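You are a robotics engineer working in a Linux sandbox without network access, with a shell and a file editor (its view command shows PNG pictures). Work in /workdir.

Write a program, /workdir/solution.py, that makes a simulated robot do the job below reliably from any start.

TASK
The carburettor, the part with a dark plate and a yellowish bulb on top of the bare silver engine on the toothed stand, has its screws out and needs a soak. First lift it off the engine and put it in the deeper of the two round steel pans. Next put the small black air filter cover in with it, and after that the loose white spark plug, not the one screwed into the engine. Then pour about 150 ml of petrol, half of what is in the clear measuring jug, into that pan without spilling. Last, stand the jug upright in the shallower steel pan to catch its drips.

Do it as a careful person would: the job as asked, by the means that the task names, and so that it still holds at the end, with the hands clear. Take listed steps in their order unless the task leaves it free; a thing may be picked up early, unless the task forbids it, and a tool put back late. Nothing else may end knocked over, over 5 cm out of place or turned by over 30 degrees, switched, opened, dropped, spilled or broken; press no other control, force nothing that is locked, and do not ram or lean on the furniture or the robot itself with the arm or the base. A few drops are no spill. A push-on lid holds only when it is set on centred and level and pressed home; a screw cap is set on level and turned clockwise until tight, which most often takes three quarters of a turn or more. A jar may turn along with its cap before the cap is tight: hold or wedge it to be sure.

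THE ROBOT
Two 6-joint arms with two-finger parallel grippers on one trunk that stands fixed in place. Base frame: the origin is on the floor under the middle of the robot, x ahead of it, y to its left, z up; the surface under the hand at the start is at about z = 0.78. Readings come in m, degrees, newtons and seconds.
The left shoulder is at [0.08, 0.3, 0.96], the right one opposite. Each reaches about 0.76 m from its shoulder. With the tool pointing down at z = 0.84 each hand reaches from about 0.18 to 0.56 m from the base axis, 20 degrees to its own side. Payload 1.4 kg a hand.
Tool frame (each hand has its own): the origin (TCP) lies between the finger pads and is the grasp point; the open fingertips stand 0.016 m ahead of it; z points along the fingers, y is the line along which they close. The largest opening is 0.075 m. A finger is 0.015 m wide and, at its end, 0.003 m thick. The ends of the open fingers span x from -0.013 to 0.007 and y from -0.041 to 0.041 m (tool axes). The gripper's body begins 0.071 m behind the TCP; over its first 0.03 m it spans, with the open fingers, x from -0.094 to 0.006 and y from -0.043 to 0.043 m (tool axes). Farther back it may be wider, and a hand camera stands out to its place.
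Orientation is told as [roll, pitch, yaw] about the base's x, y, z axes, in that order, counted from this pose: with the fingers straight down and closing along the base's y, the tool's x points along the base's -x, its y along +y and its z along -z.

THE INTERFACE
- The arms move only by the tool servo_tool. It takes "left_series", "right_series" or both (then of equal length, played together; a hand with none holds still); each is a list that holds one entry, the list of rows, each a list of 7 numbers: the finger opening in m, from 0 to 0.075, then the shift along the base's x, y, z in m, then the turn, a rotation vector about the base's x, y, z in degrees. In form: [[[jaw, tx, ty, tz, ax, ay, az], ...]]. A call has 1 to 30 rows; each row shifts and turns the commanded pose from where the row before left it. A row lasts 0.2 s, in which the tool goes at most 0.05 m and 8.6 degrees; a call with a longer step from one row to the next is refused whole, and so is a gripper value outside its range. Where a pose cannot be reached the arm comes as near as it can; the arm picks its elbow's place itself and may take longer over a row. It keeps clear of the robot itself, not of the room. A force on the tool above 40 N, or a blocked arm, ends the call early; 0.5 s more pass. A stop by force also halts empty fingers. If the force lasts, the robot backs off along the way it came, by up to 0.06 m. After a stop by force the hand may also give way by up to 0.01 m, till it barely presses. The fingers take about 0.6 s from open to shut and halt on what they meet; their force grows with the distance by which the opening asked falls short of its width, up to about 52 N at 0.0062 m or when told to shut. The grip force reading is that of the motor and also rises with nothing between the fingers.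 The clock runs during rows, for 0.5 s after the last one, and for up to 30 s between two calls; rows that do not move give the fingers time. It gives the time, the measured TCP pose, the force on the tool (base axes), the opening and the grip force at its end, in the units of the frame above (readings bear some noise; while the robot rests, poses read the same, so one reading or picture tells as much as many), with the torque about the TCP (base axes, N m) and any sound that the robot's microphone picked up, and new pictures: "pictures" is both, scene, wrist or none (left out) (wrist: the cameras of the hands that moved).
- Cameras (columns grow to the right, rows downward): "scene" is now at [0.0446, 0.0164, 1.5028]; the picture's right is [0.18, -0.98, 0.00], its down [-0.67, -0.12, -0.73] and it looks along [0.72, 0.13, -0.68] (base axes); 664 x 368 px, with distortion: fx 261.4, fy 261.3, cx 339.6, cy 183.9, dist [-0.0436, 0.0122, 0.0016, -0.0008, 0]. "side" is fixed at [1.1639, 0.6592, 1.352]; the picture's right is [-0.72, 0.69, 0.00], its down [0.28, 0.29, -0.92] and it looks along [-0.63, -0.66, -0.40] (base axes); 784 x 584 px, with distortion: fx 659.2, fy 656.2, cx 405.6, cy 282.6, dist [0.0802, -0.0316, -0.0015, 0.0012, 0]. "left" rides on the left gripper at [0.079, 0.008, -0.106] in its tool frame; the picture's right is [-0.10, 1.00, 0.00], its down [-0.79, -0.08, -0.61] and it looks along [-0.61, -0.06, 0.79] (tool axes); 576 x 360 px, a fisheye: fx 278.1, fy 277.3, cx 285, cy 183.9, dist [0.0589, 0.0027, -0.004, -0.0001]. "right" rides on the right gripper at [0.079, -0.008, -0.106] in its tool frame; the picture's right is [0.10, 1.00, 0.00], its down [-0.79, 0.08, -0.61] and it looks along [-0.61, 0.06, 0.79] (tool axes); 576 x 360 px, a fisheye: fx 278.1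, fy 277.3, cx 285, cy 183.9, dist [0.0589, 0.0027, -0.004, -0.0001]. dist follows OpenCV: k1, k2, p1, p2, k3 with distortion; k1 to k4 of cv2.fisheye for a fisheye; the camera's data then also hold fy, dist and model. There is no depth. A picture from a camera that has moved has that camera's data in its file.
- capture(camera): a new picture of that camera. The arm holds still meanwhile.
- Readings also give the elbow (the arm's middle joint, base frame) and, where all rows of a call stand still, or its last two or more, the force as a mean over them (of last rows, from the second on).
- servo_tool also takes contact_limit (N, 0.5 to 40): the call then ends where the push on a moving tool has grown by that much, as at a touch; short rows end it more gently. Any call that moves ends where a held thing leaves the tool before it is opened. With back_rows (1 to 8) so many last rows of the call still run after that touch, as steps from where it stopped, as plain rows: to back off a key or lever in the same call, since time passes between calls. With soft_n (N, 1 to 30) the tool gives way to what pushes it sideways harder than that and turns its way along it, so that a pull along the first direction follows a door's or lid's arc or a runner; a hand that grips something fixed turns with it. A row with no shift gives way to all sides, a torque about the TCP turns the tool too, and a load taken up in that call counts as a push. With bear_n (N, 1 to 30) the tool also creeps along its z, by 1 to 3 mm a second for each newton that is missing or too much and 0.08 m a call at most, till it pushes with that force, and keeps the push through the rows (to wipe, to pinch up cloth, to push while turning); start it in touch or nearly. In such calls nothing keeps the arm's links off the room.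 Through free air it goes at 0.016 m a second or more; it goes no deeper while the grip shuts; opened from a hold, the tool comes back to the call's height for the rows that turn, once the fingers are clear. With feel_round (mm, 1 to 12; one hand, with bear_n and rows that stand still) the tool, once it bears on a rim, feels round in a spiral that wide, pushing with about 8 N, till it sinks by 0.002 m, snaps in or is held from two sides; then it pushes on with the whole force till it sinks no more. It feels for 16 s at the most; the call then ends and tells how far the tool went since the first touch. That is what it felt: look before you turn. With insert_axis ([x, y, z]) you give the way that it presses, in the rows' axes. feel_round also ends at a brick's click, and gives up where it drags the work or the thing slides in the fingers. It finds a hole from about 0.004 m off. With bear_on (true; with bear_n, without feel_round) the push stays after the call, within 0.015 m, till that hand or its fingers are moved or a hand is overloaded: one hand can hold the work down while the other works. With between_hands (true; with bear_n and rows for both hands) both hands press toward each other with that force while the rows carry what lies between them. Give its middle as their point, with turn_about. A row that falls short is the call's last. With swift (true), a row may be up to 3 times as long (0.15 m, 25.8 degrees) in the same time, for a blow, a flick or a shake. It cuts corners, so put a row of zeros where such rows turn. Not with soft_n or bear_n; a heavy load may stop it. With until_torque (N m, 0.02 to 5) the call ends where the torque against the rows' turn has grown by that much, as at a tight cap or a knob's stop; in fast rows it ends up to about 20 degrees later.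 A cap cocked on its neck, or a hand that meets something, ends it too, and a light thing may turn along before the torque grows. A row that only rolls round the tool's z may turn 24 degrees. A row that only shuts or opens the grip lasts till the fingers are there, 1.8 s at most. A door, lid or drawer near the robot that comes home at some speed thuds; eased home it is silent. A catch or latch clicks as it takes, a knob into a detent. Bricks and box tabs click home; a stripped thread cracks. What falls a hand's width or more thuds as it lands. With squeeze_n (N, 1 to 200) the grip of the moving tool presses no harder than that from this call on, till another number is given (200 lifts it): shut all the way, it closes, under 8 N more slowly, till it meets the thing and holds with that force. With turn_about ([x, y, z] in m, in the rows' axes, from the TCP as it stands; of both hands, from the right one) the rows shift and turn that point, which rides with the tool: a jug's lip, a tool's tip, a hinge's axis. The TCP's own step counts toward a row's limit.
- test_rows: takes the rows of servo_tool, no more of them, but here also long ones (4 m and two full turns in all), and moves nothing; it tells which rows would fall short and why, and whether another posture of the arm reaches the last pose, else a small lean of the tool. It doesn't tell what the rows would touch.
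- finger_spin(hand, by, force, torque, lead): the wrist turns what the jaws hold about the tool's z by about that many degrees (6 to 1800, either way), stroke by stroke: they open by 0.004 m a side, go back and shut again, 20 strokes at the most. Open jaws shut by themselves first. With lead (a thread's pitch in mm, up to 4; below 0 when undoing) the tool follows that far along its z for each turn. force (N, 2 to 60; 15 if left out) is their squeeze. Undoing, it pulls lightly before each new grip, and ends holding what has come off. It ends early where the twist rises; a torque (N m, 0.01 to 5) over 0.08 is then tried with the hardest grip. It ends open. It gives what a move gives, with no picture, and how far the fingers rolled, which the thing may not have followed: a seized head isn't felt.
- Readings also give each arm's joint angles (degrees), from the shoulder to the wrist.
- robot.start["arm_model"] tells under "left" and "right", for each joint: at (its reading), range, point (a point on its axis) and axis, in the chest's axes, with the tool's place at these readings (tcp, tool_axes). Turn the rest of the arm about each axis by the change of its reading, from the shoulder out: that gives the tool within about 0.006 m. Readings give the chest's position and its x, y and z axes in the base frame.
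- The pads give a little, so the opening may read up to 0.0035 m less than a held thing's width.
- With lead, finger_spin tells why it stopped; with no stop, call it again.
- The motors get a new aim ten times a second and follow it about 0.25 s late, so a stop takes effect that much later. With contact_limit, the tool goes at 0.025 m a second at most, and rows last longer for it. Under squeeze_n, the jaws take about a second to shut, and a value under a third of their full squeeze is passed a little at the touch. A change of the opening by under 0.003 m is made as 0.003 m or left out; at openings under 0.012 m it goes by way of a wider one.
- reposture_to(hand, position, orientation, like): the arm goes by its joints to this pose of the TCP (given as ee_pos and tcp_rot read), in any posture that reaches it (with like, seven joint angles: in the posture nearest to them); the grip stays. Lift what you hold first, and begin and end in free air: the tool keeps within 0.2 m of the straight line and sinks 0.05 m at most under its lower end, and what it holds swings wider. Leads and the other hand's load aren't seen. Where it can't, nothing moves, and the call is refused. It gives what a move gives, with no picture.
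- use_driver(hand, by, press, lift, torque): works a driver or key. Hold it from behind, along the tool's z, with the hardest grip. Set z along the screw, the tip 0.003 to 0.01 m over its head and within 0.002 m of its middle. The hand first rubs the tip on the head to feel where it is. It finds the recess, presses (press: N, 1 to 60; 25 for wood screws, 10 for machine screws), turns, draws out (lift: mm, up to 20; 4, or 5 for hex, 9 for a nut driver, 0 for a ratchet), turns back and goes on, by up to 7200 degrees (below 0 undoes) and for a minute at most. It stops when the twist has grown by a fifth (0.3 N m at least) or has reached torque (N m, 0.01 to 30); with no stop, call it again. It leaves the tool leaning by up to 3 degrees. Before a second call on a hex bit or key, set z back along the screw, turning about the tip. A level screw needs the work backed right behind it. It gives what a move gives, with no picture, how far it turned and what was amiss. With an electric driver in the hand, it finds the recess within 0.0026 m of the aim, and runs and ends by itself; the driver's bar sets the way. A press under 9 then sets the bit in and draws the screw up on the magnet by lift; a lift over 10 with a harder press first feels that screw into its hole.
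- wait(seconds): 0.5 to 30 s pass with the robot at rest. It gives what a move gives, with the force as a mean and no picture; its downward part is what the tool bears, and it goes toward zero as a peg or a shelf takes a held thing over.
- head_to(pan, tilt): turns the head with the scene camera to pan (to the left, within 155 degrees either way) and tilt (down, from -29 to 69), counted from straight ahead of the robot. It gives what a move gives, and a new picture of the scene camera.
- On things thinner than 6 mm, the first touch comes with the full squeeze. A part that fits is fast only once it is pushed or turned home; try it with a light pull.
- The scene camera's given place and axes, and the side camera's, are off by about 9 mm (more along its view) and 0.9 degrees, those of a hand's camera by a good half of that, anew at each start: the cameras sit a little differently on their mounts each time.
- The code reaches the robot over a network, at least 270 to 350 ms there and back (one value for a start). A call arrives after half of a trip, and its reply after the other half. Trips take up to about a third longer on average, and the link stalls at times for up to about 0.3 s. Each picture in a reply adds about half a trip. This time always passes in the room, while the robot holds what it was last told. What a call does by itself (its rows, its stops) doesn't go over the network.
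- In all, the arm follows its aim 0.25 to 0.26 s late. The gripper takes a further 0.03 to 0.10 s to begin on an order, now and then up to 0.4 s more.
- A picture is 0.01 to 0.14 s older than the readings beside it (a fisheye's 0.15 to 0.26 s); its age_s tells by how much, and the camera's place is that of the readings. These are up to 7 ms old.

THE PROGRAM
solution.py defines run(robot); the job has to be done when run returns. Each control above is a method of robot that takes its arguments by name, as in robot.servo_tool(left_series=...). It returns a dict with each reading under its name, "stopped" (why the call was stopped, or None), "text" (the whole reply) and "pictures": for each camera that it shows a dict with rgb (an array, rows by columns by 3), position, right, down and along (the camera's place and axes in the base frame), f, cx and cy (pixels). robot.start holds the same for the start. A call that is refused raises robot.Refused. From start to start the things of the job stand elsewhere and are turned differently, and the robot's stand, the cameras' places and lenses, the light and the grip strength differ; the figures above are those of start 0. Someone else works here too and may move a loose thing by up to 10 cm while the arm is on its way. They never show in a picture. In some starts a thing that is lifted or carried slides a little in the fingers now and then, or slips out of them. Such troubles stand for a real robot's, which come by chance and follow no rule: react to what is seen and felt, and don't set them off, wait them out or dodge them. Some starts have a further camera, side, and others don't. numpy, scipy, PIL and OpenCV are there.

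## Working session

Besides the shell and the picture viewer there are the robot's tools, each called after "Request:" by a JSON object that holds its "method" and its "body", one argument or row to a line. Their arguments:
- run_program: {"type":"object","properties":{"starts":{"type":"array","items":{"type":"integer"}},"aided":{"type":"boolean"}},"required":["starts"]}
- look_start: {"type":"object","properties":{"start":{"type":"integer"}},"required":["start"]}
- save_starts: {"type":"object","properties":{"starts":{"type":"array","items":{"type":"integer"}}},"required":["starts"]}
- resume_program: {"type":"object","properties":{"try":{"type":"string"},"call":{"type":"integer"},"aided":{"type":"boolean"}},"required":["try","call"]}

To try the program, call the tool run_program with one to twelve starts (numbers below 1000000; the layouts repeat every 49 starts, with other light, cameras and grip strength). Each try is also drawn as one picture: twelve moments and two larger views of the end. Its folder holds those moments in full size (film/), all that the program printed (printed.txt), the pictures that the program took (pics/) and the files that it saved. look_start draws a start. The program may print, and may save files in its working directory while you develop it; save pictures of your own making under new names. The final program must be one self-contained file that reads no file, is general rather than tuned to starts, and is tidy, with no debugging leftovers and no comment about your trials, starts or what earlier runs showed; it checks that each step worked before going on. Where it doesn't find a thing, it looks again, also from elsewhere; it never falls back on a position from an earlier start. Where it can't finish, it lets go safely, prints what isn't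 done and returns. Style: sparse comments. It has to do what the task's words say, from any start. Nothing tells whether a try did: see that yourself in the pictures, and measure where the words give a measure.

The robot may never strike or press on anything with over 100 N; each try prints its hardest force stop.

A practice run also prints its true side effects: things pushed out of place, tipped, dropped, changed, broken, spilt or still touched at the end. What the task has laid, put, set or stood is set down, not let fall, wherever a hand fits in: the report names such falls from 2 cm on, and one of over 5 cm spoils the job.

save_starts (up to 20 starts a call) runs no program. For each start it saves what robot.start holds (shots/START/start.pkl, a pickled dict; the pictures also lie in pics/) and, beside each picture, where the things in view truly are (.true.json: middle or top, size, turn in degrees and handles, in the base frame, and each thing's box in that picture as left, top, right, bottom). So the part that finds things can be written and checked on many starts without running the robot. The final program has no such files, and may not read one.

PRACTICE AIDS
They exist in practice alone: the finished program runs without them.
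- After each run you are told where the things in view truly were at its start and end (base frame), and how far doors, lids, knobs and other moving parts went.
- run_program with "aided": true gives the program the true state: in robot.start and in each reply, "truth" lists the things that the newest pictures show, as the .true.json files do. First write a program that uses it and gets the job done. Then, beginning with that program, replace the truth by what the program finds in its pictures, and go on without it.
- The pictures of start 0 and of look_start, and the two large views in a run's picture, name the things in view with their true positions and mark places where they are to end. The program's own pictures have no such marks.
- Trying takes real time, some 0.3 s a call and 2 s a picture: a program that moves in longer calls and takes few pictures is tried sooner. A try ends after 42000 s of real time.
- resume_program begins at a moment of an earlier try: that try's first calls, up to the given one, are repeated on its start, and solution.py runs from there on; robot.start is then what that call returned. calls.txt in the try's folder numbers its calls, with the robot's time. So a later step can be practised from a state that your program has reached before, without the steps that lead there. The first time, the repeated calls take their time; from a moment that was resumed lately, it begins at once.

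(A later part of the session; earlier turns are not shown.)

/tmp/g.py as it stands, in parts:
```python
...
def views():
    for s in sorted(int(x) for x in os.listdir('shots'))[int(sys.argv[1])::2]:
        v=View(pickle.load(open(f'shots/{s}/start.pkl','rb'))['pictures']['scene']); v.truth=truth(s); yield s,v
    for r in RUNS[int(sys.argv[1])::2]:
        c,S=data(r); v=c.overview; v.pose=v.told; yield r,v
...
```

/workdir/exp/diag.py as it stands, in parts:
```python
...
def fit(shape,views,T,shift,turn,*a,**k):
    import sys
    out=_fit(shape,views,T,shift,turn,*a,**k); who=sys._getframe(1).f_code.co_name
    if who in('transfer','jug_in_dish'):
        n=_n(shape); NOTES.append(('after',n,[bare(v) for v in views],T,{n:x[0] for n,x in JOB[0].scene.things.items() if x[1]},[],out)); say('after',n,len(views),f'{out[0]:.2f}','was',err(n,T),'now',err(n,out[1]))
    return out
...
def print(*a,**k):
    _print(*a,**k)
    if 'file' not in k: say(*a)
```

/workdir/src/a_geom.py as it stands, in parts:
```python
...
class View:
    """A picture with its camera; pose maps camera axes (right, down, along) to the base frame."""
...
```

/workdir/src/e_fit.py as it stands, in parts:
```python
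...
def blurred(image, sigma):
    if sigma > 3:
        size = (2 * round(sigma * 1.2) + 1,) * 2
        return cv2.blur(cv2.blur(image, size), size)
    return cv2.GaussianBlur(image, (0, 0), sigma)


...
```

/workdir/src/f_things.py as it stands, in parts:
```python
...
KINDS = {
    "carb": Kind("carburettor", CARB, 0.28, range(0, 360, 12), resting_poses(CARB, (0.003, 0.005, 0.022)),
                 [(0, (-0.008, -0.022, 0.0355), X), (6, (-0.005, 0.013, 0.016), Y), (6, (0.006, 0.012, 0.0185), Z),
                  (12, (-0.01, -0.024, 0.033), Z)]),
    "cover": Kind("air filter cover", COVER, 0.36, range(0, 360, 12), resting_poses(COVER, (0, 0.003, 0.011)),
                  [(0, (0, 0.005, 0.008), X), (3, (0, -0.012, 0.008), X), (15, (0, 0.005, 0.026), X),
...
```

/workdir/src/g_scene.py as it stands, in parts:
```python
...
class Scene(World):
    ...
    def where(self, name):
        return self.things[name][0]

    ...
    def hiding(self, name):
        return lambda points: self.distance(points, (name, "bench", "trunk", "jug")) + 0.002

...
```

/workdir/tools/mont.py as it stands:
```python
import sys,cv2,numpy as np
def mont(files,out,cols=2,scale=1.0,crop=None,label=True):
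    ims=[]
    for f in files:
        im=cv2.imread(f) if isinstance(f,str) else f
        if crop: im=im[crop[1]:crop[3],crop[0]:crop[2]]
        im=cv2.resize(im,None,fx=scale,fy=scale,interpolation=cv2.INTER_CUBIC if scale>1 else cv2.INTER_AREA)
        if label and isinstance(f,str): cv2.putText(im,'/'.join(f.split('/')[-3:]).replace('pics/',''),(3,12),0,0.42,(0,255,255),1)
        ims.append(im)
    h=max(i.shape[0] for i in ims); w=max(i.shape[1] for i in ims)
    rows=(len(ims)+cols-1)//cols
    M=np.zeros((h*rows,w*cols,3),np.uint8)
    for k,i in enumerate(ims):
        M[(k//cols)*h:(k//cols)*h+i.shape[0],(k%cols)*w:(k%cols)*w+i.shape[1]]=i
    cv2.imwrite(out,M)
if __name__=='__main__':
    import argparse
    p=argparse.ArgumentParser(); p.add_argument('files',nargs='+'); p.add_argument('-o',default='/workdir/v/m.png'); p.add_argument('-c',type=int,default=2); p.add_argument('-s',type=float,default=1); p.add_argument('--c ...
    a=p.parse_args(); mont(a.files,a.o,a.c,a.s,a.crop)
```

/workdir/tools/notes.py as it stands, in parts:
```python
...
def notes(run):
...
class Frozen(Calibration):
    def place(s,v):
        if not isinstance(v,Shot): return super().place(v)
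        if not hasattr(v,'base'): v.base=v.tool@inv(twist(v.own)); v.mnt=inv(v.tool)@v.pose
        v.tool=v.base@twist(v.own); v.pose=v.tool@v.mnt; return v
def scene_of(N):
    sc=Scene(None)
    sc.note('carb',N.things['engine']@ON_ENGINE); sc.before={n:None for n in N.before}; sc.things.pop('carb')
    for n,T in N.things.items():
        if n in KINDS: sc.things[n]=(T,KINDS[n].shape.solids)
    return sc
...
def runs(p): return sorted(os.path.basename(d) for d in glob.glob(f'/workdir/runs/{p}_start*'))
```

```bash
cd /workdir; for s in 18 29; do echo == $s; grep -E "plug|Trouble" runs/018_start$s/diag.txt | cut -c1-120 | head -24; done; cat > /tmp/t7.py <<'EOF'
import sys; sys.path[:0]=['/tmp']
from t4 import *
def heads(c):
    return [(i,c.place(View(o['pictures']['scene']))) for i,(nm,k,o) in enumerate(c.log) if nm=='head_to']
if __name__=='__main__':
  ims=[]
  for r,i in (('018_start19',77),('018_start26',80),('018_start28',74),('018_start24',205)):
    c,N=notes(r); H=heads(c); before=[v for j,v in H if j<i][-1]; view=[v for j,v in H if j>i][0]
    now, then = (blurred(np.log(rgb + np.float32(14)), 0.8) for rgb in (view.rgb, before.rgb))
    now -= np.median(now - then, (0, 1)); near = np.ones((3, 3), np.uint8)
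    change = np.maximum(now - cv2.dilate(then, near), cv2.erode(then, near) - now).max(2)
    im=bgr(view); m=im.copy(); m[change>0.1]=(0,0,255); ims+=[im[100:330,130:500],m[100:330,130:500]]
  mont(ims,'/workdir/v/m.png',2,1.5)
EOF
python /tmp/t7.py
```

```text
== 18
[135] Trouble: stopped in row 1 (left hand): the held thing left the tool; the commanded pose is now the measured one
[163] Trouble: the fingers missed the air filter cover
[269] identify plug 3 0.42 err 0,1,1 yaw -1 tilt 90/90 guess err 0,-4,1 yaw 0 tilt 90/90 1s
[275] track plug False was err 0,1,1 yaw -1 tilt 90/90 now err -1,-0,-0 yaw -0 tilt 90/90 1s
[279] track plug False was err -1,-0,-0 yaw -0 tilt 90/90 now err 0,-1,-1 yaw 1 tilt 90/90 1s
[303] release plug [-44.  11.  18.]
[308] after plug 2 0.18 was err 8,1,5 yaw -149 tilt 78/90 now err 0,-6,13 yaw -147 tilt 57/90
[319] identify plug 3 0.23 err 1,5,2 yaw 36 tilt 118/90 guess err -0,2,6 yaw -140 tilt 90/90 4s
[329] identify plug 3 0.23 err 1,0,2 yaw -151 tilt 90/90 guess err -0,2,6 yaw -140 tilt 90/90 5s
[335] identify plug 3 0.16 err -4,3,11 yaw 66 tilt 74/90 guess err -19,14,54 yaw -140 tilt 90/90 5s
[343] identify plug 3 0.11 err -142,820,-3 yaw -176 tilt 90/90 guess err -159,798,-3 yaw 160 tilt 90/90 6s
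[352] identify plug 3 0.19 err 69,-46,30 yaw -7 tilt 90/90 guess err 44,-64,34 yaw -170 tilt 90/90 5s
[360] identify plug 3 0.09 err -146,798,-3 yaw 82 tilt 90/90 guess err -162,751,-3 yaw 160 tilt 90/90 4s
[368] identify plug 3 0.23 err 2,0,2 yaw -148 tilt 90/90 guess err -0,2,6 yaw -140 tilt 90/90 4s
[378] identify plug 3 0.25 err 2,0,2 yaw -149 tilt 90/90 guess err -0,2,6 yaw -140 tilt 90/90 4s
[387] identify plug 3 0.39 err 134,291,230 yaw 112 tilt 76/90 guess err 113,276,253 yaw 70 tilt 90/90 4s
[387] Trouble: the spark plug has not stayed in the deep pan
[399] identify plug 3 0.28 err 148,295,219 yaw 70 tilt 53/90 guess err 142,275,231 yaw -80 tilt 90/90 5s
[399] Trouble: no way to grip the spark plug
[410] identify plug 3 0.00 err 191,270,213 yaw 145 tilt 90/90 guess err 165,279,213 yaw -80 tilt 90/90 5s
[419] identify plug 3 0.24 err 127,287,229 yaw 23 tilt 90/90 guess err 161,279,213 yaw -80 tilt 90/90 5s
[419] Trouble: no way to grip the spark plug
[431] identify plug 3 0.23 err 139,298,226 yaw -175 tilt 52/90 guess err 147,274,229 yaw -80 tilt 90/90 5s
[431] Trouble: no way to grip the spark plug
== 29
[-1] cwd /workdir/runs/018_start29 {'cover': 30, 'plug': 24}
[129] Trouble: DEV DROP
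[185] identify plug 3 0.45 err -1,-0,1 yaw -1 tilt 90/90 guess err -2,-3,1 yaw 0 tilt 90/90 1s
[191] track plug False was err -1,-0,1 yaw -1 tilt 90/90 now err -0,-1,0 yaw -1 tilt 90/90 1s
[195] track plug False was err -0,-1,0 yaw -1 tilt 90/90 now err -0,-2,-0 yaw -0 tilt 90/90 1s
[205] Trouble: DEV DROP
[218] identify plug 3 0.33 err -2,1,2 yaw 94 tilt 78/103 guess err -1,-3,2 yaw 107 tilt 90/103 5s
[228] identify plug 3 0.28 err -1,-1,1 yaw 102 tilt 82/103 guess err -1,-3,2 yaw 107 tilt 90/103 5s
[234] identify plug 3 0.13 err -170,59,10 yaw -27 tilt 126/103 guess err -191,33,2 yaw 137 tilt 90/103 5s
[241] identify plug 3 0.15 err -65,185,1 yaw -30 tilt 90/103 guess err -61,198,2 yaw -43 tilt 90/103 5s
[250] track plug False was err -2,1,2 yaw 94 tilt 78/103 now err -4,0,2 yaw 95 tilt 78/103 1s
[254] track plug True was err -4,0,2 yaw 95 tilt 78/103 now err 69,83,2 yaw 93 tilt 78/103 1s
[254] Trouble: the spark plug has been moved
[266] identify plug 3 0.31 err -2,0,2 yaw 96 tilt 80/103 guess err -1,-3,2 yaw 107 tilt 90/103 5s
[276] identify plug 3 0.28 err -1,-0,1 yaw 104 tilt 90/103 guess err -1,-3,2 yaw 107 tilt 90/103 6s
[282] identify plug 3 0.12 err -163,105,2 yaw 80 tilt 90/103 guess err -190,116,2 yaw 17 tilt 90/103 5s
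[289] identify plug 3 0.18 err 77,78,1 yaw 33 tilt 90/103 guess err 78,79,3 yaw 47 tilt 90/103 5s
[294] track plug True was err -2,0,2 yaw 96 tilt 80/103 now err 72,84,1 yaw 91 tilt 80/103 1s
[294] Trouble: the spark plug has been moved
[306] identify plug 3 0.29 err -1,-1,1 yaw 102 tilt 81/103 guess err -1,-3,2 yaw 107 tilt 90/103 5s
[316] identify plug 3 0.31 err -2,1,2 yaw 96 tilt 78/103 guess err -2,-1,2 yaw 107 tilt 90/103 4s
[322] identify plug 3 0.11 err -166,91,2 yaw 56 tilt 90/103 guess err -192,112,2 yaw 17 tilt 90/103 6s
[328] identify plug 3 0.21 err 78,77,1 yaw 35 tilt 90/103 guess err 81,77,2 yaw 47 tilt 90/103 4s
[334] track plug False was err -2,1,2 yaw 96 tilt 78/103 now err -8,-4,0 yaw 102 tilt 78/103 1s
```

View /workdir/v/m.png

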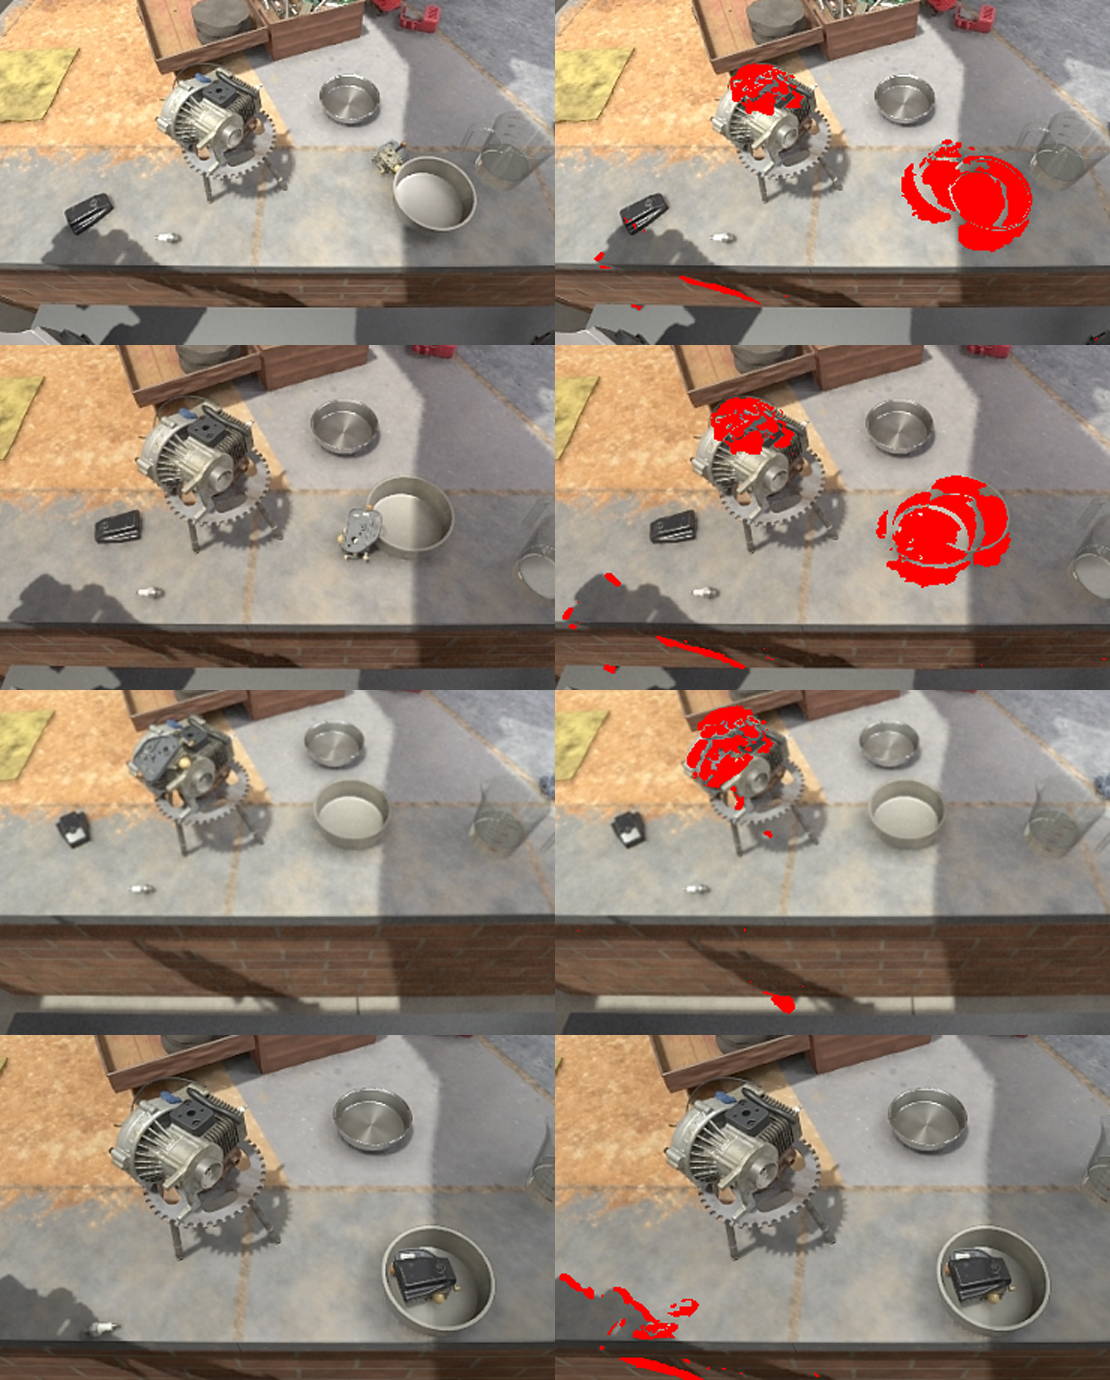

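```bash
cd /workdir && cat > /tmp/t8.py <<'EOF'
import sys; sys.path[:0]=['/tmp']
from t4 import *
c,N=notes('018_start24')
for i in range(205,220):
    n,k,o=c.log[i]; print(i,n,len(k.get('left_series',[[]])[0]),o.get('left_ee_pos'),o.get('left_tcp_rot'),o.get('left_joint angles'),[x+str(o[x])[:200] for x in o if 'reach' in x])
for r in runs('017')+runs('018'):
    c,N=notes(r); out=[]
    for n in N:
        if n.what=='track' and (n.name!='carb' or 'carb' not in n.before):
            sc=scene_of(n); T=sc.where(n.name); kind=KINDS[n.name]
            here=fit(kind.shape,n.views,T,(0.004,0.004,0.001),(0.3,0.3,3),blocked=sc.hiding(n.name))[0]
            out.append(f"{n.name[:3]}{here:.2f}{'' if n.out[0] is False else '!'}{'L' if n.views[0].own.any() else ''}")
    print(r[4:],*out)
EOF
python /tmp/t8.py
```

```text
205 servo_tool 5 [0.2805, 0.262, 0.8641] [8.2, -32.0, -84.5] [-2.8, -14.5, 0.0, 145.7, 37.5, 58.8, -81.8] []
206 wait 0 [0.2805, 0.262, 0.8641] [8.2, -32.0, -84.5] [-2.8, -14.5, 0.0, 145.7, 37.5, 58.8, -81.8] []
207 servo_tool 2 [0.2805, 0.2619, 0.8641] [8.2, -32.0, -84.5] [-2.8, -14.5, 0.0, 145.7, 37.5, 58.8, -81.8] []
208 servo_tool 12 [0.2682, 0.2926, 0.9096] [7.5, -31.8, -84.1] [-12.2, -18.8, 0.0, 137.0, 56.9, 57.8, -92.8] []
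209 servo_tool 30 [0.2011, 0.5119, 1.0246] [-1.4, -12.6, 48.3] [-57.0, -4.8, 0.0, 98.2, 74.4, 86.8, -8.5] []
210 servo_tool 3 [0.1855, 0.5284, 1.0351] [-0.1, -13.1, 61.5] [-61.3, -3.7, 0.0, 94.7, 75.9, 89.9, 0.2] []
211 head_to 0 [0.1854, 0.5285, 1.0351] [-0.1, -13.1, 61.5] [-61.3, -3.7, 0.0, 94.7, 75.9, 89.9, 0.2] []
212 servo_tool 30 [0.2457, 0.3473, 0.9133] [0.5, -12.9, -19.4] [-13.1, -18.9, 0.0, 134.5, 53.2, 83.5, -31.8] []
213 servo_tool 4 [0.239, 0.3242, 0.8958] [0.7, -13.4, -30.6] [-6.4, -21.1, 0.0, 140.0, 49.9, 82.6, -36.1] []
214 capture 0 None None None []
215 servo_tool 10 [0.2351, 0.3097, 0.8947] [-0.4, -13.7, -9.0] [-3.3, -22.7, 0.0, 141.4, 48.0, 86.7, -11.9] ["left hand out of reach, approached as far as the arm canrow 8 (row 8: the arm would meet the robot's body; short by 0.002 m and 3.0 degrees)"]
216 servo_tool 4 [0.2351, 0.3097, 0.8947] [-0.4, -13.7, -9.0] [-3.3, -22.7, 0.0, 141.4, 48.0, 86.7, -11.9] ["left hand out of reach, approached as far as the arm canrow 1 (row 1: the arm would meet the robot's body; short by 0.002 m and 3.0 degrees)"]
217 servo_tool 4 [0.2351, 0.3097, 0.8947] [-0.4, -13.7, -9.0] [-3.3, -22.7, 0.0, 141.4, 48.0, 86.7, -11.9] ["left hand out of reach, approached as far as the arm canrow 1 (row 1: the arm would meet the robot's body; short by 0.002 m and 3.0 degrees)"]
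218 servo_tool 4 [0.2351, 0.3097, 0.8947] [-0.4, -13.7, -9.0] [-3.3, -22.7, 0.0, 141.4, 48.0, 86.7, -11.9] ["left hand out of reach, approached as far as the arm canrow 1 (row 1: the arm would meet the robot's body; short by 0.002 m and 3.0 degrees)"]
219 wait 0 [0.2351, 0.3097, 0.8947] [-0.4, -13.7, -9.0] [-3.3, -22.7, 0.0, 141.4, 48.0, 86.7, -11.9] []
start2 car0.29 car0.37 tin0.34 tin0.40 cov0.61 cov0.62 tin0.40 plu0.35 plu0.32 tin0.40 jug0.34 jug0.31 tin0.50 tin0.46 dis0.28
start5 car0.28 car0.35 tin0.33 cov0.55 cov0.50 tin0.38 plu0.36 plu0.33 tin0.37 tin0.33 tin0.35 tin0.49 tin0.43 tin0.43 tin0.35 tin0.45 jug0.27 jug0.28 jug0.33 jug0.31 tin0.46 tin0.39 dis0.25
start9 car0.27 car0.33 tin0.33 cov0.54 cov0.07! cov0.50 cov0.44 tin0.37 plu0.33 plu0.30 tin0.43 tin0.44 tin0.39 jug0.26 jug0.27 jug0.42 jug0.38 tin0.44 tin0.37 dis0.26
start18 car0.26 car0.29 tin0.43L tin0.44L cov0.53L cov0.56L cov0.55L cov0.48L cov0.50L cov0.43L tin0.37L tin0.40L plu0.33L plu0.28L tin0.47 jug0.30L jug0.28L jug0.34 jug0.33 tin0.42 tin0.36 dis0.29L dis0.31L
start19 car0.28 car0.31L
start20 car0.27 car0.36
start21 car0.30 car0.33 tin0.36 cov0.55L cov0.51L cov0.51L cov0.49L tin0.44L plu0.35L plu0.34L tin0.40L jug0.26L jug0.24L jug0.35L jug0.30L tin0.42 tin0.38 dis0.32L
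start24 car0.28L car0.32L cov0.52L cov0.47L cov0.56L cov0.55L tin0.48L plu0.31L plu0.28L
start26 car0.30 car0.34
start28 car0.30 car0.31L
start29 car0.27 car0.34 tin0.38L cov0.68L cov0.69L cov0.56L cov0.48L tin0.40L plu0.31L plu0.32L plu0.32L plu0.23!L plu0.22!L plu0.41L plu0.45L tin0.39L jug0.24L jug0.24L jug0.41 jug0.36 tin0.39 tin0.35 dis0.30L
```

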